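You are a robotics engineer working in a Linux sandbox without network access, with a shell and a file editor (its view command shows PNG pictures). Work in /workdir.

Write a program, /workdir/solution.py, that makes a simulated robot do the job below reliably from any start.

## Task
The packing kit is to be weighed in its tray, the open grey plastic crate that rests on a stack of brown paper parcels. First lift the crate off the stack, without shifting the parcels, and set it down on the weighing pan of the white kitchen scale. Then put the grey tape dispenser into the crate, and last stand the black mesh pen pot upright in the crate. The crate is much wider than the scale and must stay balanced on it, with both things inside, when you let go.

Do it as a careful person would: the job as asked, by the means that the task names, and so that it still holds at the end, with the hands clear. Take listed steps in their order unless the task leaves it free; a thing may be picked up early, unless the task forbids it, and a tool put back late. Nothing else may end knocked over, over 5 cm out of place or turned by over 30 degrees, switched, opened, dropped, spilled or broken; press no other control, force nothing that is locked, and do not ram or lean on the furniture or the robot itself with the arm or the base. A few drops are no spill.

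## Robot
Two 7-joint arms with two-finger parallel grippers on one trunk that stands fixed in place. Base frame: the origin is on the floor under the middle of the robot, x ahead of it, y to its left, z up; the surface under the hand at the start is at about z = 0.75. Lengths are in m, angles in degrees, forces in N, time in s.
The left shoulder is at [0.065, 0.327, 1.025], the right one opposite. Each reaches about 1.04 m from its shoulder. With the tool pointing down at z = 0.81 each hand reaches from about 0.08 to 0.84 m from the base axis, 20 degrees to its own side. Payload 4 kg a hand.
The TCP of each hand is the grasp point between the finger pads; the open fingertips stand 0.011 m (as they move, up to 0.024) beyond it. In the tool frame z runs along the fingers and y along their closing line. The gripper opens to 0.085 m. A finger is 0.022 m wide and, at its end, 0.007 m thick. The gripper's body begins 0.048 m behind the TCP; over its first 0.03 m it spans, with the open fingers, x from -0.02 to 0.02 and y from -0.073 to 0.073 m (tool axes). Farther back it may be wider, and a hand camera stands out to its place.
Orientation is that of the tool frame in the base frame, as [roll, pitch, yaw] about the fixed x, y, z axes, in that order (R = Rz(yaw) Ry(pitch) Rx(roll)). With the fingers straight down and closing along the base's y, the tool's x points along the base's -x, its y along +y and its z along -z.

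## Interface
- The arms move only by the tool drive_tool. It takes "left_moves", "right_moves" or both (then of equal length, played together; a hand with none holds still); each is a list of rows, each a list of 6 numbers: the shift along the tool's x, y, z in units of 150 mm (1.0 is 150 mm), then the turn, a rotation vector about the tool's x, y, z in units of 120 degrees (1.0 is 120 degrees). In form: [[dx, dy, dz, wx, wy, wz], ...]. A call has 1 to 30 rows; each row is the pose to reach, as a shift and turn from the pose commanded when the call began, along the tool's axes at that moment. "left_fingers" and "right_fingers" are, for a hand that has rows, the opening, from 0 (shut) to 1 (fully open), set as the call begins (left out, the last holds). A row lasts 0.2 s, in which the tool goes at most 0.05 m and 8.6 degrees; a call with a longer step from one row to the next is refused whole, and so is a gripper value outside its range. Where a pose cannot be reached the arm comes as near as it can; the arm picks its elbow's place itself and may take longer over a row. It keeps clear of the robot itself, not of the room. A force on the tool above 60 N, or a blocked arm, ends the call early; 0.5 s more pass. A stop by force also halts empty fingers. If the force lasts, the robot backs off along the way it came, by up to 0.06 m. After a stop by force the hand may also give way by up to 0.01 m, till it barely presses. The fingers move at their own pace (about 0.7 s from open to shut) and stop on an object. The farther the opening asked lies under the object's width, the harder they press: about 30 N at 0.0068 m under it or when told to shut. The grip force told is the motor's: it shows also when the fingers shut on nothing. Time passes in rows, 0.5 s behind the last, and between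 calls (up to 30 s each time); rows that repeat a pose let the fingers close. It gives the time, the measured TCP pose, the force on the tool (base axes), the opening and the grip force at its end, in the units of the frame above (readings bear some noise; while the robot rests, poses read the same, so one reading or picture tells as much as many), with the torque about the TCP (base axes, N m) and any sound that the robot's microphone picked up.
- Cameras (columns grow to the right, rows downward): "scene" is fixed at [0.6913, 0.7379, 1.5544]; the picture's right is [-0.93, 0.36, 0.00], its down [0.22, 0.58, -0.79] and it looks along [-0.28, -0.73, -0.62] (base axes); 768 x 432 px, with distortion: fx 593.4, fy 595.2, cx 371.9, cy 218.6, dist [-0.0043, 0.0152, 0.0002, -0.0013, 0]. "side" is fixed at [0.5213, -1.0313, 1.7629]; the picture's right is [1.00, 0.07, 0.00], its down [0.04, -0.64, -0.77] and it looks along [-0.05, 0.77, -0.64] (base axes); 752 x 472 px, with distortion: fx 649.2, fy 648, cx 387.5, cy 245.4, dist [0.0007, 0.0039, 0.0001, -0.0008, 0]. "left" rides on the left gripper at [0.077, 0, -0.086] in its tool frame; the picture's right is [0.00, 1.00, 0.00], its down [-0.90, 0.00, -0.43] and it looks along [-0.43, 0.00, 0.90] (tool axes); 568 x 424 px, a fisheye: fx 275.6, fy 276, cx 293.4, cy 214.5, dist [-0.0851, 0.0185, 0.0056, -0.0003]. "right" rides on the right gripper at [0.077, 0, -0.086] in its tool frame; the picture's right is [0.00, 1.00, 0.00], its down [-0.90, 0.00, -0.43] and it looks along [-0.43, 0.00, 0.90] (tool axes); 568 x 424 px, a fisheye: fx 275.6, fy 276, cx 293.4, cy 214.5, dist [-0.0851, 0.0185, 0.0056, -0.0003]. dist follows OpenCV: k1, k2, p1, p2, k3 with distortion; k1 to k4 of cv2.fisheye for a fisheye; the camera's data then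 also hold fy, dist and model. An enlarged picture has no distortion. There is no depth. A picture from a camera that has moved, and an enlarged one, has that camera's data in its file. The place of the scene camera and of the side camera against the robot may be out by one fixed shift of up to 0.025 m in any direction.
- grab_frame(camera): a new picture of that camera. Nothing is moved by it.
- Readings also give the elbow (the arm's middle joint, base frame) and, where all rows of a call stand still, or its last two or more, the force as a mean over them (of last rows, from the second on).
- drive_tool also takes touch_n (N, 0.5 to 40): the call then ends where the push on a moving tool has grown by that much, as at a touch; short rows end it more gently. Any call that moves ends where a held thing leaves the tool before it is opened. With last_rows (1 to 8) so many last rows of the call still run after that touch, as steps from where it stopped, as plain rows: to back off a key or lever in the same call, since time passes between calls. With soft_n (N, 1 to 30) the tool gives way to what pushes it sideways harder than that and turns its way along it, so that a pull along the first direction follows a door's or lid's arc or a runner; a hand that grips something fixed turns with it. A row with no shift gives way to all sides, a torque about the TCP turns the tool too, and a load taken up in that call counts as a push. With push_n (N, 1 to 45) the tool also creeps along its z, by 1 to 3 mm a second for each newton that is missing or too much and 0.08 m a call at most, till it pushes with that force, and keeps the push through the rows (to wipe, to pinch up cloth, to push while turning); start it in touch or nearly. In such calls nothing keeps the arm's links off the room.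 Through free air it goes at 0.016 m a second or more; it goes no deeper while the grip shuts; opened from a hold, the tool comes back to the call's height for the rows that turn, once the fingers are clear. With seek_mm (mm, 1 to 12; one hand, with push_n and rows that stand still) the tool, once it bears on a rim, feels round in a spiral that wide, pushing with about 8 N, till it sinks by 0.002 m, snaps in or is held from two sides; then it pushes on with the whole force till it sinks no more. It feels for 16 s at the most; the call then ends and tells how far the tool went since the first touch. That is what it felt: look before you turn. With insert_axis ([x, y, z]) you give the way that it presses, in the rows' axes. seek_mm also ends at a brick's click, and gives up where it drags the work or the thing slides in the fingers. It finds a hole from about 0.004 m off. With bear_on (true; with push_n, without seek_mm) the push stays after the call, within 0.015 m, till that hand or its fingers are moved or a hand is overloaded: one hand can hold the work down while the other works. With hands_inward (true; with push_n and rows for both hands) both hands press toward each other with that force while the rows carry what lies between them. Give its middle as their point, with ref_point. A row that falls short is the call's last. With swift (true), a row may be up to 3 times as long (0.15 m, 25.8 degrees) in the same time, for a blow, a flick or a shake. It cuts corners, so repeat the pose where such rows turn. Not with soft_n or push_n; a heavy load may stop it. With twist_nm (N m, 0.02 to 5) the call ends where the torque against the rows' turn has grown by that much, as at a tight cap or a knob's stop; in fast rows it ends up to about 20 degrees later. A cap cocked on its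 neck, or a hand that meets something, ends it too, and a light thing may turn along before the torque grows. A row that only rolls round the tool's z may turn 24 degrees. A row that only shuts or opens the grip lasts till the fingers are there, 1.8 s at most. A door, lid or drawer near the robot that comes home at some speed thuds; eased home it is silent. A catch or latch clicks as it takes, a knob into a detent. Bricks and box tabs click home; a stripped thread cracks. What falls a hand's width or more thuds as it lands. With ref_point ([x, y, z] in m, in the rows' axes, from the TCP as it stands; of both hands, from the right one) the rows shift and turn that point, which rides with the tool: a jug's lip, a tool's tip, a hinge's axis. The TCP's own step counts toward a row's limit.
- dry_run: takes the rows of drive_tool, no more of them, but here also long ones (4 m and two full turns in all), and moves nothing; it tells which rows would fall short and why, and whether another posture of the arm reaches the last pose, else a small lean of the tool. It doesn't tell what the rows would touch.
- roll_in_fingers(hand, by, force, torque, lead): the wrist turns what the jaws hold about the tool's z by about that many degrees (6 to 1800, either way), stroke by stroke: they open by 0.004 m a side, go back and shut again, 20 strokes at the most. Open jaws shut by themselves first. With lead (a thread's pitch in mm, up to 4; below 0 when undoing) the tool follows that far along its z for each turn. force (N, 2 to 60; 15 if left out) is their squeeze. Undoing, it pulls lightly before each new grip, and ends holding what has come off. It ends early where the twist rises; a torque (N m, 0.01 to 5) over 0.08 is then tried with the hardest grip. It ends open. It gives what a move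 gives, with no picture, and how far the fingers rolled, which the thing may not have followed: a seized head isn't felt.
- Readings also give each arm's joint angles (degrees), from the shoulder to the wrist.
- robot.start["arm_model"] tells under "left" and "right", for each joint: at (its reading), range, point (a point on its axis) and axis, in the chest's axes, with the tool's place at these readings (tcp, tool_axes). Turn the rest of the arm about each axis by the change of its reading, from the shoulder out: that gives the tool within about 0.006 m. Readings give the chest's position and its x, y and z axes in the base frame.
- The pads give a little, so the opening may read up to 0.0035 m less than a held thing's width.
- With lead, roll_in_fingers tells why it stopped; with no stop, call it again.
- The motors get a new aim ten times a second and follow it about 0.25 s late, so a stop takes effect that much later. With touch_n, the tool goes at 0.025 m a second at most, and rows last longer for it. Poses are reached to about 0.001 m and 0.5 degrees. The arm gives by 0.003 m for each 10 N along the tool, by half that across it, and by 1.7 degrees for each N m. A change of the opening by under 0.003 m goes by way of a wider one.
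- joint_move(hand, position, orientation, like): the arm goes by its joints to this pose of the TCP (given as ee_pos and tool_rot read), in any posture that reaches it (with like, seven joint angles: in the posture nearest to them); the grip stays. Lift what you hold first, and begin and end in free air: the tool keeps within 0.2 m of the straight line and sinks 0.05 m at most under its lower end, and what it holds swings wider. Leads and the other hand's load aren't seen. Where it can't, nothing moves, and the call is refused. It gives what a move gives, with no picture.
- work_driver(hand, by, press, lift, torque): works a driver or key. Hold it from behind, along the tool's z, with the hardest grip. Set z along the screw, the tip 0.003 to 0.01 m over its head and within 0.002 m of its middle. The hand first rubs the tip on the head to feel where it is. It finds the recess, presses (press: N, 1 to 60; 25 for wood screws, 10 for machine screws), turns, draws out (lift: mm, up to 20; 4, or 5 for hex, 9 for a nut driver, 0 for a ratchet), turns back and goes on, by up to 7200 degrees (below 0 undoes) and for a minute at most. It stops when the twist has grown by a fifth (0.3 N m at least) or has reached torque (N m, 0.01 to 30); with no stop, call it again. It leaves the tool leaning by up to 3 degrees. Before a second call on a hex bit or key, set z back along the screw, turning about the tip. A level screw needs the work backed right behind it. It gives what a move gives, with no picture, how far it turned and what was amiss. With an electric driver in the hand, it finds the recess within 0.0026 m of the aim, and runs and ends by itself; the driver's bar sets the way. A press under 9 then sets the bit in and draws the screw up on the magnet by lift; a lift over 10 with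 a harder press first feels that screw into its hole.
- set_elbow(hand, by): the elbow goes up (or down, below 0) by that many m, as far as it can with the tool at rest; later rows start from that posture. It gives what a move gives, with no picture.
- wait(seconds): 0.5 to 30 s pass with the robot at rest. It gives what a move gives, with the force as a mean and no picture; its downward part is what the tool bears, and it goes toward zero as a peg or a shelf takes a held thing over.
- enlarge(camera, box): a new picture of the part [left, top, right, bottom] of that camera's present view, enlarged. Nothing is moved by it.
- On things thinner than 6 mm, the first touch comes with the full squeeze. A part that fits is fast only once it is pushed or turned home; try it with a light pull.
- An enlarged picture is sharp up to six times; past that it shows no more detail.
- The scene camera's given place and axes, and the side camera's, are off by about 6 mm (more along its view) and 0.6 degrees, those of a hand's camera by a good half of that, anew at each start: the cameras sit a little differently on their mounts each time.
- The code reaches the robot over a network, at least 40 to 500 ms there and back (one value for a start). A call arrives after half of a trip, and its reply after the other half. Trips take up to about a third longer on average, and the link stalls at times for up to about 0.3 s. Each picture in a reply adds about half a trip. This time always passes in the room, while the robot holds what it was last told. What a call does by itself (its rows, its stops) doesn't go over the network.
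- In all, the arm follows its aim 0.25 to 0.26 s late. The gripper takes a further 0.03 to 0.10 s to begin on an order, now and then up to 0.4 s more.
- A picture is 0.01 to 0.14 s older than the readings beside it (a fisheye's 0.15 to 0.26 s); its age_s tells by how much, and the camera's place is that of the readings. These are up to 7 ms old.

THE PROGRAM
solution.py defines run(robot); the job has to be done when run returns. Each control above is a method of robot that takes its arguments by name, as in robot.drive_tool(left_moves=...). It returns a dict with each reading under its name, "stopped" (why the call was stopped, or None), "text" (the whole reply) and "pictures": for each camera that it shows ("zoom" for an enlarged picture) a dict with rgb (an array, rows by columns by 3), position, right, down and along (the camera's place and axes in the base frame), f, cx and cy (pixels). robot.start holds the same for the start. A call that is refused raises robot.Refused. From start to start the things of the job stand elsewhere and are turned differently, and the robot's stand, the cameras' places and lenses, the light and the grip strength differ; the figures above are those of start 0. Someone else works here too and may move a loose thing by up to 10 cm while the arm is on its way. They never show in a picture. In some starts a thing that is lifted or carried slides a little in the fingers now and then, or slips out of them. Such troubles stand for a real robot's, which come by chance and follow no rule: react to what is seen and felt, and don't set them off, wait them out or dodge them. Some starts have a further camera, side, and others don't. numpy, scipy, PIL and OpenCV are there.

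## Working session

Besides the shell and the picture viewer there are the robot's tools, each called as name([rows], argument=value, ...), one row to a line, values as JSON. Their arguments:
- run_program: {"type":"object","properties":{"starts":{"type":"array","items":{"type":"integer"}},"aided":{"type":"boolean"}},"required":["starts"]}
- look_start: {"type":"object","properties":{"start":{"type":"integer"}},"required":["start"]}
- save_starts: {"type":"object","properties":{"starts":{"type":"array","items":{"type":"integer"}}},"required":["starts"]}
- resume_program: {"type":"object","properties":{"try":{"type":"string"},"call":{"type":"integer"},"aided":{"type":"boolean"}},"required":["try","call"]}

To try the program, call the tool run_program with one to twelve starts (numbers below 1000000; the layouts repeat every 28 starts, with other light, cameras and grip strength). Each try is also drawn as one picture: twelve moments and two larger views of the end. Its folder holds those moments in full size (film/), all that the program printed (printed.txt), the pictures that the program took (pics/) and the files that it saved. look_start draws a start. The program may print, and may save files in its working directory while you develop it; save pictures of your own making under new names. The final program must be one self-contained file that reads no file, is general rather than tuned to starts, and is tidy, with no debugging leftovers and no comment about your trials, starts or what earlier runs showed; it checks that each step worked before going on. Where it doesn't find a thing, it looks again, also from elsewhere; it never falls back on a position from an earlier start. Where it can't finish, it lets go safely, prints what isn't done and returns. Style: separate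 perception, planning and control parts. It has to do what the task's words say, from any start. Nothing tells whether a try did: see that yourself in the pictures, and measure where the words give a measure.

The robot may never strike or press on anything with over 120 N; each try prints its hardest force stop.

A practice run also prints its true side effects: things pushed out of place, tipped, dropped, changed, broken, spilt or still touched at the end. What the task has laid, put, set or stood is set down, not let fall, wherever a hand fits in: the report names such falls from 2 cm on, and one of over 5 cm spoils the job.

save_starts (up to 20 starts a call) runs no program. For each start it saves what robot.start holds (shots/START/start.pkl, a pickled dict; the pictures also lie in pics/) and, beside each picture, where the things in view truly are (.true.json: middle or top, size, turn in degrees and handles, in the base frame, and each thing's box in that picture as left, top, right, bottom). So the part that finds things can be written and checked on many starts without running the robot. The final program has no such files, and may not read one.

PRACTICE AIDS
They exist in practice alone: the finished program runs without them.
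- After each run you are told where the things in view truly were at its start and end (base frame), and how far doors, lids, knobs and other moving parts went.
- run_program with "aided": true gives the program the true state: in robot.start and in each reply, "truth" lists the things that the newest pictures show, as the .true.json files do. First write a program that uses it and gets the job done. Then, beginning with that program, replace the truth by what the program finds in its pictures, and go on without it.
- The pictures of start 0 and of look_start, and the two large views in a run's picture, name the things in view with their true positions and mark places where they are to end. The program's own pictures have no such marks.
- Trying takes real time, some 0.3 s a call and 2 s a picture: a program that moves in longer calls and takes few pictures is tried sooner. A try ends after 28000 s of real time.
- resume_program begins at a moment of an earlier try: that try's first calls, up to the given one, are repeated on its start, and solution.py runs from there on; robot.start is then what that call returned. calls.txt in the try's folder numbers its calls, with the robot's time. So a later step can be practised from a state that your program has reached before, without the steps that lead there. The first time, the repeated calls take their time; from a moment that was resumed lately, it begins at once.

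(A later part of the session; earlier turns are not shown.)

```bash
cd /workdir/dev; sed -n 1,430p p2_vision.py
```

```text
# ======================================================================================
# Perception: pictures, shape models, search and fit
# ======================================================================================

# Pictures are read as log brightness, yellowness and redness. Which grows toward an edge's inner side:
BRIGHTER, DARKER, YELLOWER, EITHER = (1.0, 0.0, 0.0), (-1.0, 0.0, 0.0), (0.0, 2.0, 0.0), (0.0, 0.0, 0.0)
NO_FACE = np.zeros(3)

# What a piece of a shape serves for. One of its coat is no edge: it lies where the thing is plain grey.
SEARCH, FIT, BOTH, COAT = 1, 2, 3, 4

# How far a fit may shift (m) and turn (rad) a thing on a known surface, any other thing, and a camera.
RESTING = np.array([0.01, 0.01, 0.0, 0.0, 0.0, 0.1])
ANYHOW = np.array([0.01, 0.01, 0.005, 0.05, 0.05, 0.1])
MOUNT_ERROR = np.array([0.004, 0.004, 0.004, 0.005, 0.005, 0.005])

CRATE_FALLS_WITHIN = 0.08   # m from where it was held


class View:
    """One picture with its camera's model."""

    def __init__(self, hand, picture, tool, opening):
        self.hand, self.picture, self.tool = hand, picture, tool
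        axes = Rotation.from_matrix(np.array([picture["right"], picture["down"], picture["along"]]).T)
        self.stated = pose(picture["position"], axes.as_matrix())
        self.frame, self.doubt = self.stated, MOUNT_ERROR
        self.height, self.width = picture["rgb"].shape[:2]
        self.usable = self._usable_pixels(opening)
        red, green, blue = np.moveaxis(np.log(picture["rgb"].astype(np.float32) + 15.0), 2, 0)
        colours = np.dstack([(red + green + blue) / 3, (red + green) / 2 - blue, red - green])
        self.sharp = cv2.GaussianBlur(colours, (0, 0), 0.7)
        self.soft = cv2.GaussianBlur(colours, (0, 0), 1.1)
        self.closeups = []

    def _usable_pixels(self, opening):
        """All but the black corners of a fisheye and the hand's own parts."""
        mask = np.ones((self.height, self.width), np.uint8)
        dark = (cv2.blur(self.picture["rgb"].max(axis=2), (5, 5)) < 8).astype(np.uint8)
        labels = cv2.connectedComponents(dark)[1]
        corners = [label for label in labels[[0, 0, -1, -1], [0, -1, 0, -1]] if label]
        mask[np.isin(labels, corners)] = 0
        balls = hand_balls(opening)
        corners = np.array([(x, y, z) for x in (-1, 1) for y in (-1, 1) for z in (-1, 1)]) * 0.8
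        for side in (-1, 1):
            chain = balls[side * balls[:, 1] > 0]
            for group in (chain[:7], chain[6:8], chain[7:]):
                points = (group[:, None, :3] + group[:, None, 3:] * corners).reshape(-1, 3)
                outline = cv2.convexHull(self.project(place(self.tool, points)).astype(np.int32))
                cv2.fillConvexPoly(mask, outline, 0)
        palm = self.project(place(self.tool, [(0.0, 0.0, -0.045)]))[0]
        mask[int(palm[1]):] = 0
        return cv2.erode(mask, np.ones((15, 15), np.uint8))

    @property
    def eye(self):
        return self.frame[:3, 3]

    def project(self, points, frame=None):
        """Pixel coordinates of points; far outside the picture for those that the lens can't see."""
        picture = self.picture
        inner = local(self.frame if frame is None else frame, points)
        x, y, z = inner[..., 0], inner[..., 1], inner[..., 2]
        radius = np.hypot(x, y) + 1e-9
        angle = np.minimum(np.arctan2(radius, z), 1.6)
        gain = angle * np.polyval([*picture["dist"][::-1], 1.0], angle ** 2) / radius
        return np.stack([picture["f"] * gain * x + picture["cx"], picture["fy"] * gain * y + picture["cy"]], axis=-1)

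    def shows(self, pixels):
        columns, rows = np.moveaxis(np.round(pixels).astype(int), -1, 0)
        inside = (columns > 1) & (columns < self.width - 2) & (rows > 1) & (rows < self.height - 2)
        return inside & (self.usable[rows * inside, columns * inside] > 0)

    def sees(self, points, screens):
        """Which points are in the picture and behind none of the screens."""
        visible = self.shows(self.project(points))
        for screen in screens:
            visible &= ~screen.hides(points, self.eye)
        return visible

    @staticmethod
    def read(image, pixels):
        return cv2.remap(image, pixels.astype(np.float32), None, cv2.INTER_LINEAR, borderMode=cv2.BORDER_REPLICATE)

    def from_above(self, xs, ys, z):
        """The picture laid on the level plane at height z (rows along x), and where it is known."""
        grid = np.dstack(np.broadcast_arrays(xs[:, None], ys[None, :], z))
        pixels = self.project(grid)
        return self.read(self.soft, pixels), self.shows(pixels)

    def mesh_at(self, grid, screens):
        """How much the view looks like mesh at a grid of points, from -1 to 1; zero where that isn't known."""
        mesh = np.zeros(grid.shape[:2], np.float32)
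        untinted = np.clip((0.45 - self.read(self.soft, self.project(grid))[..., 1]) / 0.08, -1.0, 1.0)
        for closeup in sorted(self.closeups, key=lambda closeup: closeup.focal_length):
            values = np.minimum(closeup.mesh_at(local(self.frame, grid)), untinted)
            mesh = np.where(np.isnan(values), mesh, values)
        return mesh * self.sees(grid, screens)


class Closeup:
    """An enlarged part of a view, read for the fine criss-cross of the pot's mesh."""

    BOXES = [[left, top, left + 125, top + 125] for left in (106, 231, 356) for top in (0, 125, 250)]
    PIXEL = 0.0005      # m of a lying pot that a pixel is made to cover

    def __init__(self, view, picture):
        focal_length, centre = picture["f"], np.array([picture["cx"], picture["cy"]])
        sight = view.frame[:3, :3] @ (*(np.array(picture["rgb"].shape[1::-1]) / 2 - centre) / focal_length, 1.0)
        depth = (view.eye[2] - TABLE_Z - POT_RADIUS) / max(-sight[2], 0.2)
        shrink = np.clip(depth / focal_length / self.PIXEL, 0.2, 1.0)
        self.focal_length, self.centre = shrink * focal_length, shrink * (centre + 0.5) - 0.5
        grey = cv2.resize(picture["rgb"].mean(axis=2, dtype=np.float32), None, fx=shrink, fy=shrink,
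                          interpolation=cv2.INTER_AREA)
        crossings = cv2.cornerMinEigenVal(cv2.GaussianBlur(np.log(grey + 15.0), (0, 0), 0.9), 5)
        grain = cv2.medianBlur(np.clip(1250.0 * np.sqrt(np.abs(crossings)), 1, 255).astype(np.uint8), 13)
        self.mesh = np.clip(np.log(grain / np.float32(30.0)) / 0.5, -1.0, 1.0)

    def mesh_at(self, grid):
        """The same as for a view, for points in the camera's frame; not a number outside the picture."""
        pixels = self.focal_length * grid[..., :2] / np.maximum(grid[..., 2:], 1e-3) + self.centre
        return cv2.remap(self.mesh, pixels.astype(np.float32), None, cv2.INTER_LINEAR, borderValue=np.nan)


class Shape:
    """Short pieces of a thing's edges in its own frame.

    Each has a direction, the way to the edge's inner side, the colour step expected there, and
    may be an edge only while one face looks toward the camera and another one looks away.
    A rounded edge is given by the axis and the radius of its bulge.
    """

    def __init__(self, span, yaw_step, reach, bar, least, foreign=(0.0, 0.0, 0.0)):
        self.span, self.yaw_step = span, yaw_step        # the degrees of yaw to search, and the step
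        self.reach = reach                               # m to probe beside an edge
        self.bar, self.least = bar, least                # the score and the share seen that count as found
        self.foreign = np.float32(foreign)               # how much a step in each channel speaks against it
        self.pieces = []

    def line(self, start, end, inward, colour, spacing, facing=NO_FACE, averted=NO_FACE, bulge=0.0, use=BOTH):
        start, end = np.asarray(start, float), np.asarray(end, float)
        count = max(1, round(np.linalg.norm(end - start) / spacing))
        for share in (np.arange(count) + 0.5) / count:
            self.pieces.append(np.concatenate([start + share * (end - start), unit(end - start), unit(inward),
                                               facing, averted, colour, [bulge, use]]))

    def chain(self, corners, inward, colour, spacing, **details):
        for start, end in zip(corners, corners[1:]):
            self.line(start, end, inward, colour, spacing, **details)

    def loop(self, corners, colour, spacing, **details):
        """The closed level outline through the corners, which run counter-clockwise."""
        for start, end in zip(corners, np.roll(corners, -1, axis=0)):
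            self.line(start, end, np.cross(Z, end - start), colour, spacing, **details)

    def circle(self, middle, radius, colour, count, **details):
        angles = np.arange(count) * 2 * np.pi / count
        rim = radius / np.cos(np.pi / count) * np.stack([np.cos(angles), np.sin(angles), 0 * angles], axis=1)
        self.loop(np.asarray(middle) + rim, colour, np.inf, **details)

    def finish(self):
        table = np.array(self.pieces)
        self.axes, self.along, self.inward, self.facing, self.averted = np.split(table[:, :15], 5, axis=1)
        self.colour, self.bulge = table[:, 15:18], table[:, 18:19]
        self.searched, self.fitted, self.coat = (table[:, 19].astype(int) & use > 0 for use in (SEARCH, FIT, COAT))
        self.points = self.axes - self.bulge * self.inward
        return self

    def silhouette(self, eye):
        """Where the pieces are for an eye at this point of the own frame, and the ways to their inner sides."""
        across = np.cross(self.along, eye - self.axes)
        inward = unit(across) * np.sign(np.sum(across * self.inward, axis=1, keepdims=True))
        nearness = np.minimum(self.bulge ** 2 / np.sum(across ** 2, axis=1, keepdims=True), 0.5)
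        return self.axes - self.bulge / np.sqrt(1.0 - nearness) * inward, inward

    def exposed(self, eye):
        """Which pieces are edges for an eye at this point of the own frame."""
        to_eye = eye - self.points
        return (np.sum(self.facing * to_eye, axis=1) >= 0) & (np.sum(self.averted * to_eye, axis=1) <= 0)

    def visible(self, view, frame, screens):
        """Which pieces the view shows with the thing at this pose."""
        return view.sees(place(frame, self.points), screens) & self.exposed(local(frame, view.eye))

    def coat_fits(self, view, frame, screens):
        """How well, from 0 to 1, the view shows the coat's colour with the thing at this pose."""
        points = self.points[self.coat & self.visible(view, frame, screens)]
        if not len(points):
            return float(not self.coat.any())
        colours = view.read(view.sharp, view.project(place(frame, points))[None])[0]
        return min(1.25 * np.mean(np.hypot(*colours[:, 1:].T) < 0.25), 1.0)


def rounded_rectangle(size, radius, z):
    corners = []
    for quarter, (sx, sy) in enumerate([(1, 1), (-1, 1), (-1, -1), (1, -1)]):
        for angle in np.radians(90 * quarter + np.array([0, 30, 60, 90])):
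            corners.append((sx * (size[0] / 2 - radius) + radius * np.cos(angle),
                            sy * (size[1] / 2 - radius) + radius * np.sin(angle), z))
    return np.array(corners)


def crate_shape():
    shape = Shape(span=180, yaw_step=4, reach=0.006, bar=0.62, least=0.25)
    for row in range(-2, 3):
        for column in range(-3, 4):
            middle = np.array([0.048 * row + HOLES_OFFSET, 0.0429 * column, CRATE_FLOOR])
            for side in (X, Y, -X, -Y):
                edge, half = middle + 0.0124 * side, 0.008 * np.cross(Z, side)
                shape.line(edge - half, edge + half, -side, EITHER, np.inf, averted=-side - 0.2 * Z,
                           use=FIT if (row + column) % 2 else BOTH)
    for side, across in ((X, Y), (-X, Y), (Y, X), (-Y, X)):
        half = across * (CRATE_SIZE / 2 - 0.02)
        rim, foot = side * CRATE_SIZE / 2 + CRATE_SIZE[2] * Z, side * (CRATE_SIZE / 2 - 0.001) + 0.003 * Z
        shape.line(rim - half, rim + half, -side - Z, EITHER, 0.012, averted=side)
        shape.line(foot - half, foot + half, Z - side, EITHER, 0.012, facing=side, use=FIT)
    return shape.finish()


def stack_shape():
    shape = Shape(span=12, yaw_step=3, reach=0.006, bar=0.62, least=0.06)
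    for side, across in ((X, Y), (-X, Y), (Y, X), (-Y, X)):
        edge, half, up = side * STACK_SIZE / 2, across * (STACK_SIZE / 2 - 0.002), STACK_SIZE[2] * Z
        shape.line(edge - half, edge + half, unit(Z - side), YELLOWER, 0.01, facing=side - 0.15 * Z)
        shape.line(edge - half + up, edge + half + up, -side, YELLOWER, 0.01, averted=side)
        for end in (-1, 1):
            corner = edge + end * across * STACK_SIZE / 2
            shape.line(corner, corner + up, -end * across, YELLOWER, 0.008, facing=side, averted=end * across,
                       use=FIT)
    return shape.finish()


def scale_shape():
    shape = Shape(span=360, yaw_step=4, reach=0.005, bar=0.7, least=0.45)
    shape.loop(rounded_rectangle(SCALE_SIZE + 0.001, 0.02, SCALE_SIZE[2] - 0.002), BRIGHTER, 0.012)
    shape.circle(BUTTON_MIDDLE - 0.001 * Z, BUTTON_RADIUS, DARKER, 12)
    return shape.finish()


def dispenser_shape():
    """Mainly the yellowish tape, from the cutter over the roll; then the grey body's outline."""
    shape = Shape(span=360, yaw_step=8, reach=0.004, bar=0.66, least=0.3, foreign=(0.0, 0.0, 3.0))
    cutter, hub, radius = np.array([-0.066, 0.0, 0.061]), np.array([0.023, 0.0, 0.042]), 0.0345
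    roll = [hub + radius * np.array([np.cos(angle), 0.0, np.sin(angle)]) for angle in np.radians([100, 80, 60, 40, 20])]
    profile = np.array([(-0.068, 0.0, 0.056), (-0.058, 0.0, 0.047), (-0.045, 0.0, 0.032), (-0.030, 0.0, 0.030),
                        (0.0, 0.0, 0.036), (0.030, 0.0, 0.050), (0.050, 0.0, 0.042), (0.066, 0.0, 0.031)])
    for side in (Y, -Y):
        band, beside_roll = 0.010 * side, 0.4 * cutter + 0.6 * roll[0]
        shape.line(cutter + band, beside_roll + band, -side, YELLOWER, 0.006)
        shape.line(beside_roll + band, roll[0] + band, -side, YELLOWER, 0.006, averted=side - 0.2 * Z)
        for start, end in zip(roll, roll[1:]):
            shape.line(start + band, end + band, -side, YELLOWER, 0.006, facing=unit(start + end - 2 * hub),
                       averted=side - 0.1 * Z)
        shape.chain(profile + 0.026 * side, -side - Z, EITHER, 0.012, averted=side - 0.1 * Z, bulge=0.003, use=FIT)
        foot = 0.028 * side + 0.003 * Z
        shape.line(foot - 0.065 * X, foot + 0.065 * X, Z - side, EITHER, 0.015, facing=side - 0.1 * Z, use=FIT)
    shape.line(cutter - 0.008 * Y, cutter + 0.008 * Y, X, YELLOWER, 0.003)
    shape.line(hub - 0.008 * Y, hub + 0.008 * Y, -X - 0.3 * Z, YELLOWER, 0.003, bulge=radius)
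    return shape.finish()


def lying_dispenser_shape():
    """On either side: the roll where it stands out, the tape, and the outline of the upper cheek."""
    shape = Shape(span=360, yaw_step=8, reach=0.004, bar=0.62, least=0.2, foreign=(0.0, 0.0, 2.0))
    hub = np.array([0.0275, 0.0, 0.0375])
    cheek = np.array([(-73, 0, 0), (-73, 0, 53), (-59, 0, 54), (-50, 0, 39), (-38, 0, 31), (-5, 0, 35), (28, 0, 50),
                      (40, 0, 49), (70, 0, 31), (74, 0, 18), (74, 0, 0), (-73, 0, 0)]) / 1000.0
    for side in (Y, -Y):
        shape.line((-0.050, 0.010 * side[1], 0.058), (0.0, 0.010 * side[1], 0.068), -side, YELLOWER, 0.008, use=FIT)
        for start, end in zip(cheek, cheek[1:]):
            shape.line(start + 0.028 * side, end + 0.028 * side, np.cross(Y, end - start), EITHER, 0.015, facing=side)
        for z in (0.008, 0.022):
            shape.line((-0.06, 0.029 * side[1], z), (0.06, 0.029 * side[1], z), Z, EITHER, 0.012, facing=side, use=COAT)
        for angle in np.radians(np.arange(25, 166, 7)):
            out = np.array([np.cos(angle), 0.0, np.sin(angle)])
            half, rim, core = 0.002 * np.cross(Y, out), hub + 0.034 * out, hub + 0.019 * out + 0.010 * side
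            for edge, faces in ((rim + 0.010 * side, {"facing": side, "averted": out - 0.01 * side}),
                                (rim - 0.010 * side, {"facing": out - 0.01 * side, "averted": -side})):
                shape.line(edge - half, edge + half, -out, YELLOWER, np.inf, **faces)
            if 90 < np.degrees(angle) < 140:
                shape.line(core - half, core + half, out, YELLOWER, np.inf, facing=side + 2.0 * Z)
    return shape.finish()


def pot_shape():
    """The edges of the dark bands round its mouth and its foot."""
    shape = Shape(span=0, yaw_step=8, reach=0.003, bar=0.62, least=0.2)
    for angle in np.radians(np.arange(0, 360, 10)):
        out = np.array([np.cos(angle), np.sin(angle), 0.0])
        half = 0.002 * np.cross(Z, out)
        for radius, z, inward, face in ((0.0403, 0.097, -out - Z, -out), (0.0408, 0.091, Z - out, out),
                                        (0.0380, 0.095, out - Z, out), (0.0383, 0.090, out + Z, -out),
                                        (0.0400, 0.000, Z - out, out), (0.0400, 0.009, -out - Z, -out)):
            edge = radius * out + z * Z
            shape.line(edge - half, edge + half, inward, DARKER, np.inf, facing=face, use=FIT)
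    shape.circle((0.0, 0.0, POT_HEIGHT - 0.004), POT_RADIUS + 0.0026, DARKER, 32, use=SEARCH)
    shape.circle((0.0, 0.0, POT_HEIGHT - 0.004), POT_RADIUS - 0.0045, BRIGHTER, 24, use=SEARCH)
    shape.circle((0.0, 0.0, 0.006), POT_RADIUS + 0.0023, DARKER, 28, use=SEARCH)
    return shape.finish()


def fan_shape():
    """The front of its white foot, and the dial on that."""
    shape = Shape(span=360, yaw_step=10, reach=0.005, bar=0.68, least=0.45, foreign=(0.0, 0.5, 0.5))
    rim = [(FAN_FOOT_RADIUS * np.cos(angle), FAN_FOOT_RADIUS * np.sin(angle), 0.011)
           for angle in np.radians(np.arange(75, 286, 7.5))]
    for start, end in zip(rim, rim[1:]):
        shape.line(start, end, np.cross(Z, np.subtract(end, start)), BRIGHTER, np.inf)
    shape.circle((-0.059, 0.0, 0.044), 0.015, DARKER, 12)
    return shape.finish()


class MeshModel:
    """The pot's mesh and black parts against one patch in some views. A lying pot is known by these.

    A state is x and y of the pot's middle, the height of its support, and the yaw and the tilt of its axis.
    """

    bar, least = 0.5, 0.6
    SPREAD = np.array([0.01, 0.01, 0.004, 15.0, 12.0])

    def __init__(self, views, middle, screens):
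        ticks, parts = np.linspace(-0.085, 0.085, 44), []
        for view in views:
            sight = middle - view.eye
            across = unit(np.cross(sight, view.frame[:3, 1]))
            grid = middle + ticks[:, None, None] * across + ticks[:, None] * unit(np.cross(sight, across))
            brightness, *hues = np.moveaxis(view.read(view.sharp, view.project(grid)), 2, 0)
            darkest = np.percentile(brightness[8:-8, 8:-8], 5)
            black = np.minimum((darkest + 0.6 - brightness) / 0.25, (0.22 - np.hypot(*hues)) / 0.08).clip(-1.0, 1.0)
            parts.append(np.dstack([np.broadcast_to(view.eye, grid.shape), grid - view.eye,
                                    view.mesh_at(grid, screens), black]))
        table = np.reshape(parts, (-1, 8))
        self.eyes, self.rays, self.mesh, self.known = table[:, :3], table[:, 3:6], table[:, 6], table[:, 6] != 0
        self.middle, self.black = middle, table[:, 7] * self.known

    @staticmethod
    def pose_of(state):
        x, y, z, yaw, tilt = state
        z += np.abs([np.sin(np.radians(tilt)), np.cos(np.radians(tilt))]) @ (POT_RADIUS, POT_HEIGHT / 2)
        return level_pose(x, y, z, yaw) @ turn(Y, tilt) @ pose(-POT_HEIGHT / 2 * Z)

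    def _crossings(self, frame):
        """How deep each ray cuts the pot's endless tube, and at what heights it goes in and out."""
        (x, y, z), rays = local(frame, self.eyes).T, (self.rays @ frame[:3, :3]).T
        dx, dy, dz = rays / (np.hypot(*rays[:2]) + 1e-9)
        depth = POT_RADIUS - np.abs(dx * y - dy * x)
        chord = np.sqrt(np.maximum(depth * (2 * POT_RADIUS - depth), 0.0))
        return depth, np.array([z + dz * (way * chord - dx * x - dy * y) for way in (-1, 1)])

    def judge(self, frame):
        """The sighting of the pot at this pose."""
        def inside(*margins):
            return np.clip(0.5 + np.min(margins, axis=0) / 0.004, 0.0, 1.0)

        depth, heights = self._crossings(frame)
        within = np.minimum(heights.max(axis=0), POT_HEIGHT - heights.min(axis=0))
        wall = np.where(heights[0] > POT_HEIGHT, heights[1], heights[0])
        meshed = inside(depth, wall - POT_BAND, POT_HEIGHT - POT_BAND - wall)
        plain = inside(depth + 0.01, within + 0.003) - meshed
        foot, lip = POT_BAND - heights, POT_BAND / 2 - np.abs(heights - POT_HEIGHT + POT_BAND / 2)
        solid = inside(depth, within, np.maximum(foot, lip).max(axis=0))
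        # Against the black foot the mesh may not show.
        faint = np.where(foot[1] > 0.0, np.maximum(self.mesh, 0.5 * self.black), self.mesh)
        score = sum(weight * (part @ signs) / (part @ self.known + 10.0) for weight, part, signs
                    in ((0.4, meshed, faint), (0.35, plain, -self.mesh), (0.25, solid, self.black)))
        return Sighting("pot", frame, score, meshed @ self.known / max(meshed.sum(), 0.15 * meshed.size), None)

    def fit(self, state):
        def misfit(change):
            unusual = 0.01 * change[2] ** 2 + 0.025 * np.tanh(2.0 * abs(change[4]))
            return unusual - self.judge(self.pose_of(state + change * self.SPREAD)).score

        options = {"initial_simplex": np.eye(6, 5, -1), "xatol": 0.05, "fatol": 0.001}
        change = minimize(misfit, np.zeros(5), method="Nelder-Mead", bounds=[(-3.0, 3.0)] * 5, options=options).x
        return self.judge(self.pose_of(state + change * self.SPREAD))

    def sightings(self, support, count):
        """Fits from so many of the likeliest ways to stand or lie on a support, the best first."""
        def promise(state):
            return self.judge(self.pose_of(state)).score

        states = [np.array([*self.middle[:2], support, 0.0, 0.0])]
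        for yaw in range(0, 360, 30):
            middles = place(level_pose(*self.middle, yaw), np.outer((-0.02, 0.0, 0.02), X))
            states.append(max((np.array([x, y, support, yaw, 90.0]) for x, y, _ in middles), key=promise))
        return sorted(map(self.fit, sorted(states, key=promise)[-count:]), key=lambda sighting: -sighting.score)


SHAPES = {"crate": crate_shape(), "stack": stack_shape(), "scale": scale_shape(),
          "dispenser": dispenser_shape(), "pot": pot_shape(), "fan": fan_shape()}
LYING_SHAPES = {"dispenser": lying_dispenser_shape(), "pot": MeshModel}


def shape_of(kind, frame):
    return LYING_SHAPES[kind] if kind in LOOSE and is_lying(frame) else SHAPES[kind]


class Ballot:
    """A picture seen from above round a point, on which a shape's edge pieces vote for its place."""

    RISE = 0.005    # from one level plane to the next

    def __init__(self, view, shape, middle, radius, screens):
        self.view, self.shape, self.screens = view, shape, screens
        self.middle = np.array([middle[0], middle[1], 0.0])
        self.narrow = radius < 0.3 * np.linalg.norm(view.eye - middle)
        self.step = 0.75 * shape.reach
        self.cells = int(radius / self.step)
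        self.margin = int((np.linalg.norm(shape.points, axis=1).max() + 0.02) / self.step)
        self.layer, self.votes = lru_cache(40)(self._layer), lru_cache(400)(self._votes)

    def _layer(self, level):
        ticks = np.arange(-self.cells - self.margin, self.cells + self.margin + 1) * self.step
        colours, known = self.view.from_above(self.middle[0] + ticks, self.middle[1] + ticks, level * self.RISE)
        return np.where(known[..., None], colours, np.float32(np.nan))

    def _votes(self, level, rows, columns, levels, colour):
        """For each cell, how well the step from it to one further in fits the colour, from -50 to 50."""
        steps = np.roll(self.layer(level + levels), (-rows, -columns), axis=(0, 1)) - self.layer(level)
        if any(colour):
            vote = steps @ np.float32(colour) - np.abs(steps) @ self.shape.foreign
        else:
            vote = np.abs(steps) @ np.float32([1.0, 1.0, 0.0]) - 0.1
        return np.nan_to_num(np.clip(250.0 * vote, -50.0, 50.0)).astype(np.int8)

    def _tally(self, attitude):
        shape, size = self.shape, 2 * self.cells + 1
        if self.narrow:
            voting = shape.searched & shape.visible(self.view, shifted(attitude, self.middle), self.screens)
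```

```bash
cd /workdir/dev; sed -n 430,860p p2_vision.py
```

```text
            voting = shape.searched & shape.visible(self.view, shifted(attitude, self.middle), self.screens)
        else:
            voting = shape.searched & shape.exposed(local(attitude, attitude[:3, 3] + Z))
        outer, inner = (np.round(place(attitude, (shape.points + way * shape.reach * shape.inward)[voting])
                                 / (self.step, self.step, self.RISE)).astype(int) for way in (-1, 1))
        total = np.full((size, size), -7 * voting.sum(), np.int16)
        for (row, column, level), inward, colour in zip((outer + (self.margin, self.margin, 0)).tolist(),
                                                        (inner - outer).tolist(), shape.colour[voting].tolist()):
            total += self.votes(level, *inward, tuple(colour))[row:row + size, column:column + size]
        return total

    def winners(self, attitudes, count):
        """The likeliest poses. An attitude is a pose above the origin, so it fixes height and orientation."""
        tallies = np.array([self._tally(attitude) for attitude in attitudes])
        best = tallies.max(axis=0)
        peaks = np.argwhere((best >= cv2.dilate(best, np.ones((7, 7), np.uint8))) & (best > 0))
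        return [shifted(attitudes[tallies[:, row, column].argmax()],
                        self.middle + self.step * np.array([row - self.cells, column - self.cells, 0.0]))
                for row, column in peaks[np.argsort(-best[tuple(peaks.T)])[:count]]]


@dataclass
class Matches:
    """Edge pieces of a shape and the places in one picture where they were seen."""
    view: View
    points: np.ndarray
    pixels: np.ndarray
    normals: np.ndarray
    weights: np.ndarray

    def errors(self, frame, camera=None):
        return np.sum((self.view.project(place(frame, self.points), camera) - self.pixels) * self.normals, axis=1)


def match_edges(view, shape, frame, reach, screens):
    """Looks across each visible edge piece, up to reach pixels either way, for its colour step."""
    visible = shape.fitted & shape.visible(view, frame, screens)
    if visible.sum() < 12:
        return None
    edges, inward = (part[visible] for part in shape.silhouette(local(frame, view.eye)))
    points, axes, colour = place(frame, edges), frame[:3, :3].T, shape.colour[visible]
    pixels = view.project(points)
    tangents = unit(view.project(points + 0.001 * shape.along[visible] @ axes) - pixels)
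    normals = np.stack([-tangents[:, 1], tangents[:, 0]], axis=1)
    inward = view.project(points + 0.001 * inward @ axes) - pixels
    normals *= np.where(np.sum(normals * inward, axis=1) < 0, -1, 1)[:, None]
    offsets = np.arange(-round(2 * reach) - 4, round(2 * reach) + 5) / 2
    across = pixels[:, None] + offsets[:, None] * normals[:, None]
    profile = np.mean([view.read(view.sharp, across + aside * tangents[:, None]) for aside in (-1.5, 0, 1.5)], axis=0)
    steps, offsets = profile[:, 6:] - profile[:, :-6], offsets[3:-3]
    strength = np.where(colour.any(axis=1)[:, None], np.sum(steps * colour[:, None], axis=2),
                        np.linalg.norm(steps * (1.0, 1.5, 0.0), axis=2)) - np.abs(steps) @ shape.foreign
    left, middle, right = strength[:, :-2], strength[:, 1:-1], strength[:, 2:]
    offsets = offsets[1:-1]
    merit = np.where((middle >= left) & (middle > right), np.maximum(middle, 0), 0)
    pick = np.arange(len(points)), np.argmax(np.sqrt(merit) * np.exp(-0.5 * (offsets / reach) ** 2), axis=1)
    curvature = np.maximum(2 * middle[pick] - left[pick] - right[pick], 1e-6)
    found = offsets[pick[1]] + np.clip(0.25 * (right[pick] - left[pick]) / curvature, -0.25, 0.25)
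    weights = np.clip((merit[pick] - 0.03) / 0.09, 0.0, 1.0)
    return Matches(view, edges, pixels + found[:, None] * normals, normals, weights)


def solve(errors_of, weights, spread, softness):
    """Robust least squares for a change whose parts are expected to lie within the given spread."""
    free = np.flatnonzero(spread)
    basis = np.diag(spread)[free]
    change = np.zeros(len(free))
    errors = errors_of(change @ basis)
    slopes = np.stack([(errors_of(0.01 * row) - errors) / 0.01 for row in basis], axis=1)
    for scale in (3.0, 2.0, 1.4, 1.0, 1.0):
        trust = weights / (1.0 + ((errors + slopes @ change) / (scale * softness)) ** 2)
        change = np.linalg.solve(slopes.T @ (trust[:, None] * slopes) + np.eye(len(free)), -slopes.T @ (trust * errors))
    return change @ basis


@dataclass
class Sighting:
    kind: str
    frame: np.ndarray
    score: float      # the share of the visible edge pieces that the picture bears out
    seen: float       # the share of all edge pieces that it bears out
    matches: Matches

    @property
    def merit(self):
        return self.score * np.sqrt(self.seen)


def fit(view, kind, frame, screens, freedom=RESTING, slack=0.008):
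    """Draws a shape, from a pose that is right to within slack, onto the edges in a picture."""
    shape, freedom = shape_of(kind, frame), np.maximum(ANYHOW if is_lying(frame) else freedom, view.doubt)
    scale = view.picture["f"] / np.linalg.norm(view.eye - frame[:3, 3])
    for share in (1.0, 1.0, 0.6, 0.35, 0.2, 0.0):
        own_walls = solids_of(kind, frame)[1:] if kind == "crate" else []
        matches = match_edges(view, shape, frame, max(share * slack * scale, 0.002 * scale, 2.0), [*screens, *own_walls])
        if matches is None:
            return Sighting(kind, frame, 0.0, 0.0, None)
        softness = max(0.3 * share * slack * scale, 0.001 * scale, 1.0)
        frame = nudged(frame, solve(lambda change: matches.errors(nudged(frame, change)), matches.weights, freedom, softness))
    borne_out = matches.weights * np.exp(-0.5 * (matches.errors(frame) / (1.3 * softness)) ** 2)
    borne_out *= shape.coat_fits(view, frame, screens)
    return Sighting(kind, frame, borne_out.mean(), borne_out.sum() / shape.fitted.sum(), matches)


def best_of(sightings, expected=False):
    """The best convincing sighting, or None. Less will do for a thing that is where it is expected."""
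    def convincing(sighting):
        shape = shape_of(sighting.kind, sighting.frame)
        bar, least = (0.72 * shape.bar, 0.4 * shape.least) if expected else (shape.bar, shape.least)
        return sighting.score >= bar and sighting.seen >= least

    return max(filter(convincing, filter(None, sightings)), key=lambda sighting: sighting.merit, default=None)


def support_height(things, point):
    """The height of the topmost surface at a point: the table, the parcels, the scale or the crate's floor."""
    heights = [TABLE_Z]
    for kind, size, top in (("stack", STACK_SIZE, STACK_SIZE[2]), ("scale", SCALE_SIZE, SCALE_SIZE[2]),
                            ("crate", CRATE_SIZE, CRATE_FLOOR)):
        if kind in things:
            frame = things[kind]
            if np.all(np.abs(local(frame, (point[0], point[1], frame[2, 3]))[:2]) < size[:2] / 2):
                heights.append(frame[2, 3] + top)
    return max(heights)


def usual_heights(kind):
    return {TABLE_Z + STACK_SIZE[2], TABLE_Z + SCALE_SIZE[2]} if kind == "crate" else {TABLE_Z}


def levelled(kind, frame):
    """A roughly seen pose, set level at the nearest height at which such a thing stands."""
    return level_pose(*frame[:2, 3], min(usual_heights(kind), key=lambda z: abs(z - frame[2, 3])), yaw_of(frame))


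def supports_near(things, about, radius):
    ticks = np.linspace(-radius, radius, 9)
    return {support_height(things, about[:2, 3] + (x, y)) for x in ticks for y in ticks}


def level_attitudes(kind, posture, others, about, radius):
    """Groups of attitudes in which a thing can rest, in a posture, on the surfaces near a pose."""
    shape = shape_of(kind, posture)
    heights = supports_near(others, about, radius) if kind in LOOSE else usual_heights(kind)
    yaws = yaw_of(about) + np.arange(-shape.span / 2, shape.span / 2 + 1, shape.yaw_step)
    for z in heights:
        for group in np.array_split(yaws, 2 if shape.span == 360 else 1):
            yield [level_pose(0.0, 0.0, z, yaw) @ posture for yaw in group]


def tilted_attitudes(about):
    """Groups of attitudes in which the crate can lean on something, or hang, after it has slipped."""
    for z in np.arange(TABLE_Z + 0.015, TABLE_Z + STACK_SIZE[2] + 0.04, 0.015):
        yield [level_pose(0.0, 0.0, z, yaw_of(about) + yaw) @ turn(X, roll) @ turn(Y, pitch)
               for yaw in (-6, 0, 6) for roll in range(-24, 31, 6) for pitch in (-7, 0, 7)]


def mesh_sightings(view, others, about, radius):
    """Fits of the pot to the largest patches of mesh within a radius of a pose."""
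    ticks, screens = np.arange(-radius, radius, 0.008), obstacles(others)
    for support in supports_near(others, about, radius):
        grid = np.dstack(np.broadcast_arrays(about[0, 3] + ticks[:, None], about[1, 3] + ticks, support + POT_RADIUS))
        density = cv2.GaussianBlur(view.mesh_at(grid, screens), (0, 0), 3.0)
        peaks = (density >= cv2.dilate(density, np.ones((7, 7), np.uint8))) & (density > 0.1)
        for middle in grid[peaks][np.argsort(-density[peaks])[:5]]:
            if abs(support - support_height(others, middle)) < 0.02:
                sighting = MeshModel([view], middle, screens).sightings(support, 4)[0]
                upright = level_pose(*middles_of("pot", sighting.frame)[:2], support)
                yield sighting if is_lying(sighting.frame) else fit(view, "pot", upright, screens)


def sightings_near(view, kind, things, about, radius, fallen=False):
    """Fits of a thing within a radius of a pose; if it may have fallen, in other postures as well."""
    others = {name: frame for name, frame in things.items() if name != kind}
    screens = obstacles(others)
    if fallen and kind == "pot":
        yield from mesh_sightings(view, others, about, radius)
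    for posture in postures(kind)[:None if fallen and kind != "pot" else 1]:
        ballot = Ballot(view, shape_of(kind, posture), about[:3, 3], radius, screens)
        for group in level_attitudes(kind, posture, others, about, radius):
            starts = (start for start in ballot.winners(group, 40) if kind not in LOOSE or rests(kind, start, others))
            for start in islice(starts, 4):
                yield fit(view, kind, start, screens)
    if fallen and kind == "crate":
        for group in tilted_attitudes(about):
            for start in ballot.winners(group, 2):
                yield fit(view, kind, fit(view, kind, start, screens, ANYHOW).frame, screens, ANYHOW)


def rests(kind, frame, others):
    """Whether a thing at this pose would rest on the surface under it."""
    outline = place(frame, OUTLINES[kind][:, :3])
    return abs(outline[:, 2].min() - support_height(others, outline.mean(axis=0))) < 0.005


def recognise(view, kind, things, about, radius, fallen=False):
    return best_of(sightings_near(view, kind, things, about, radius, fallen))


def track(view, kind, things, held=False):
    """The sighting of a thing at about its known pose, or None."""
    frame, screens = things[kind], obstacles(things, without=(kind,))
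    attitudes = [turn(Z, yaw) @ shifted(frame, -frame[:3, 3] * (1, 1, 0)) for yaw in (0, -4, 4)]
    starts = [frame, *Ballot(view, shape_of(kind, frame), frame[:3, 3], 0.02, screens).winners(attitudes, 2)]
    sightings = [fit(view, kind, start, screens, ANYHOW if held else RESTING) for start in starts]
    if kind == "crate" and not held:
        leaning = fit(view, kind, fit(view, kind, frame, screens, ANYHOW).frame, screens, ANYHOW)
        if tilt_of(leaning.frame) > LEVEL_WITHIN and leaning.merit > 1.2 * max(each.merit for each in sightings):
            sightings.append(leaning)
    return best_of(sightings, expected=True)


def is_still_there(view, kind, things):
    """Whether a close view, in which fingers hide part of a thing, bears out its known pose."""
    frame, screens = things[kind], obstacles(things, without=(kind,))
    if shape_of(kind, frame) is MeshModel:
        return MeshModel([view], middles_of(kind, frame), screens).judge(frame).score >= 0.72 * MeshModel.bar
    sighting = fit(view, kind, frame, screens)
    return sighting.score >= 0.6 * shape_of(kind, frame).bar and displacement(kind, frame, sighting.frame) <= 0.01


def right_way_round(views, things):
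    """The crate's pose or its twin turned by half, whichever the views bear out: its holes lie off its middle."""
    screens = obstacles(things, without=("crate",))
    twins = things["crate"], things["crate"] @ pose(2 * HOLES_OFFSET * X) @ turn(Z, 180)
    return max(twins, key=lambda frame: sum(fit(view, "crate", frame, screens, slack=0.002).seen for view in views))


class Eyes:
    """The two hand cameras, with the errors of their mounts and their latest views."""

    def __init__(self, robot, body, scene):
        self.robot, self.body, self.scene = robot, body, scene
        self.mounts, self.doubt = {hand: np.eye(4) for hand in HANDS}, MOUNT_ERROR
        self.views = deque(maxlen=24)
        for hand in HANDS:
            self._keep(hand, robot.start["pictures"][hand])

    def _keep(self, hand, picture):
        view = View(hand, picture, self.body.tool(hand), self.body.opening(hand))
        view.frame, view.doubt = view.stated @ self.mounts[hand], self.doubt
        self.views.append(view)
        return view

    def look(self, hand):
        view = self._keep(hand, self.robot.grab_frame(camera=hand)["pictures"][hand])
        if "pot" in self.scene.lost or self.scene.is_lying("pot"):
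            view.closeups = [Closeup(view, self.robot.enlarge(camera=hand, box=box)["pictures"]["zoom"])
                             for box in Closeup.BOXES]
        return view

    def calibrate(self, things):
        """Finds the mounts' errors from the views so far, and returns the things' corrected poses.

        The things must have stood still, level and at known heights, while the hands turned.
        """
        for _ in range(3):
            sightings = filter(None, (track(view, kind, things) for view in self.views for kind in things))
            sightings = [sighting for sighting in sightings if distance(sighting.frame, things[sighting.kind]) < 0.02]
            if not sightings:
                raise Setback("the cameras' views don't agree")
            self.mounts, things = self._adjusted(things, sightings)
            for view in self.views:
                view.frame = view.stated @ self.mounts[view.hand]
        self.doubt = np.zeros(6)
        for view in self.views:
            view.doubt = self.doubt
        return things

    def _adjusted(self, things, sightings):
        """The mounts and the poses that agree best with the edges of all these sightings."""
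        def unpack(change):
            parts = change.reshape(-1, 6)
            return ({hand: self.mounts[hand] @ nudged(np.eye(4), part) for hand, part in zip(HANDS, parts)},
                    {kind: nudged(things[kind], part) for kind, part in zip(things, parts[len(HANDS):])})

        def errors_of(change):
            mounts, frames = unpack(change)
            return np.concatenate([matches.errors(frames[kind], matches.view.stated @ mounts[matches.view.hand])
                                   for kind, matches in edges])

        edges = [(sighting.kind, sighting.matches) for sighting in sightings]
        spread = np.concatenate([MOUNT_ERROR] * len(HANDS) + [RESTING] * len(things))
        return unpack(solve(errors_of, np.concatenate([matches.weights for _, matches in edges]), spread, 1.5))


class Scene:
    """What is known of the things' places."""

    # Anywhere this far out something tall may stand, for all that is known before the survey.
    UNSURVEYED = block(pose((1.1, 0.0, TABLE_Z)), (1.0, 4.0, 0.45))

    def __init__(self):
        self.things = {}        # the pose of each thing whose place is known
        self.lost = {}          # where each of the others was last
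        self.dropped = set()    # things that fell and haven't been set down since
        self.hint = None        # a doubtful sighting from the latest search
        self.surveyed = False
        self.clutter = CLUTTER  # where unknown things may be in the way of a carried one

    def solids(self, without=()):
        """What a hand has to keep clear of."""
        solids = obstacles(self.things, without)
        if "crate" in self.lost:
            solids += solids_of("crate", self.lost["crate"])
        return solids if self.surveyed or "fan" in self.things else [*solids, self.UNSURVEYED]

    def is_lying(self, kind):
        return kind in self.things and is_lying(self.things[kind])

    def lose(self, kind):
        if kind in self.things:
            self.lost[kind] = self.things.pop(kind)

    def spot(self, kind, views):
        """Searches some views for a thing and tells whether it is in one."""
        sightings, last = [], self.lost.get(kind)
        for view in views:
            if kind == "stack":
                about, radius = self.things["crate"], 0.04
            else:
                ahead = view.eye + 0.15 * view.frame[:3, 2]
                about, radius = level_pose(*ahead, 0.0 if last is None else yaw_of(last)), 0.5
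            sightings += sightings_near(view, kind, self.things, about, radius, kind in LOOSE and last is not None)
            if kind == "crate" and last is not None:
                sightings += sightings_near(view, kind, self.things, last, CRATE_FALLS_WITHIN, fallen=True)
        sighting, self.hint = best_of(sightings), best_of(sightings, expected=True)
        if sighting is not None:
            self.things[kind] = sighting.frame
            self.lost.pop(kind, None)
        return sighting is not None

    def size_up_pot(self, views):
        """Fits the lying pot to several views at once, and tells whether they leave no doubt where its mouth is."""
        middle, others = middles_of("pot", self.things["pot"]), dict(self.things)
        del others["pot"]
        best, *rivals = MeshModel(views, middle, obstacles(others)).sightings(support_height(others, middle), 8)
        if best.score < 0.85 * MeshModel.bar:
            self.lose("pot")
            raise Setback("the views of the lying pot don't agree")
        self.things["pot"] = best.frame if is_lying(best.frame) else level_pose(*best.frame[:3, 3])
        return all(rival.score < best.score - 0.04 or rival.frame[:3, 2] @ best.frame[:3, 2] > 0.7 for rival in rivals)

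    def shows(self, view, kind):
        """Whether a view should show nearly all of a thing, and from near enough."""
        points = place(self.things[kind], shape_of(kind, self.things[kind]).points)
        return (view.sees(points, obstacles(self.things, without=(kind,))).mean() > 0.9
                and distance(view.frame, self.things[kind]) < 0.55)

    def confirm(self, view, kind):
        """Brings a thing's pose up to date from a view. It is a setback if the thing has gone elsewhere."""
        before, sighting = self.things[kind], None
        if shape_of(kind, before) is not MeshModel:
            sighting = track(view, kind, self.things)
            nearby = recognise(view, kind, self.things, before, 0.13, fallen=is_lying(before))
            if nearby is not None and (sighting is None or nearby.merit > 1.1 * sighting.merit):
                sighting = nearby
        elif is_still_there(view, kind, self.things):
            return
        if sighting is None:
            self.lose(kind)
            raise Setback(f"the {kind} isn't seen where it was")
        moved = displacement(kind, before, sighting.frame) > (0.006 if kind == "scale" else 0.02)
        if moved or kind != "scale":
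            self.things[kind] = sighting.frame
        if moved:
            raise Setback(f"the {kind} has moved")

    def glance(self, view, kinds):
        """Confirms those of the things that a view shows well."""
        for kind in kinds:
            if kind in self.things and not self.is_lying(kind) and self.shows(view, kind):
                self.confirm(view, kind)


class BareTable:
    """How much plain table there is round each point, as far as the views show it."""

    CELL = 0.005

    def __init__(self, views, things, kind, anchor):
        """The place of the thing that is to be moved counts, and plain surface that joins the anchor."""
        self.xs, self.ys = np.arange(0.1, 1.1, self.CELL), np.arange(-0.9, 0.9, self.CELL)
        self.grid = np.dstack(np.broadcast_arrays(self.xs[:, None], self.ys[None, :], TABLE_Z))
        bare, by_anchor = (solids_of(name, things[name])[0].gap(self.grid) < gap
                           for name, gap in ((kind, 0.02), (anchor, 0.035)))
        for view in views:
            plain = self._plain(view, obstacles(things))
            labels = cv2.connectedComponents(plain.astype(np.uint8), connectivity=4)[1]
            bare |= np.isin(labels, labels[plain & by_anchor])
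        # The thing and the fan's foot each hide a strip round them, which does to pass over but not to stand on.
        passable = np.any([bare, *(solids_of(name, things[name])[0].gap(self.grid) < 0.055
                                   for name in (kind, "fan") if name in things)], axis=0)
        self.room, self.passage = (cv2.distanceTransform(cells.astype(np.uint8), cv2.DIST_L2, 5) * self.CELL
                                   for cells in (bare, passable))

    def _plain(self, view, screens):
        """The cells in which a view shows no edge, but for specks. Dark ground is allowed more grain."""
        colours = cv2.GaussianBlur(view.from_above(self.xs, self.ys, TABLE_Z)[0], (0, 0), 0.8)
        steps = cv2.morphologyEx(colours, cv2.MORPH_GRADIENT, np.ones((3, 3), np.uint8)) @ np.float32([1.0, 2.0, 2.0])
        edges = steps > 0.08 + 6.0 / np.exp(colours[..., 0])
        _, labels, sizes, _ = cv2.connectedComponentsWithStats(edges.astype(np.uint8))
        edges &= sizes[labels, cv2.CC_STAT_AREA] > 20
        plain = ~edges & view.sees(self.grid, screens) & (np.linalg.norm(self.grid - view.eye, axis=2) < 0.7)
        return cv2.morphologyEx(plain.astype(np.uint8), cv2.MORPH_OPEN, np.ones((5, 5), np.uint8)) > 0

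    def points(self, room):
        """A sparse grid of the points with that much room."""
        return self.grid[::3, ::3][self.room[::3, ::3] >= room]

    def _cells(self, points):
        cells = np.round((points[..., :2] - (self.xs[0], self.ys[0])) / self.CELL).astype(int)
        return tuple(np.moveaxis(np.clip(cells, 0, np.array(self.room.shape) - 1), -1, 0))

    def room_at(self, points):
        return self.room[self._cells(points)]

    def gap(self, points):
        """How far points stay from whatever may stand where the table isn't seen to be bare."""
        return np.maximum(CLUTTER.gap(points), self.passage[self._cells(points)] + 4 * self.CELL)
```

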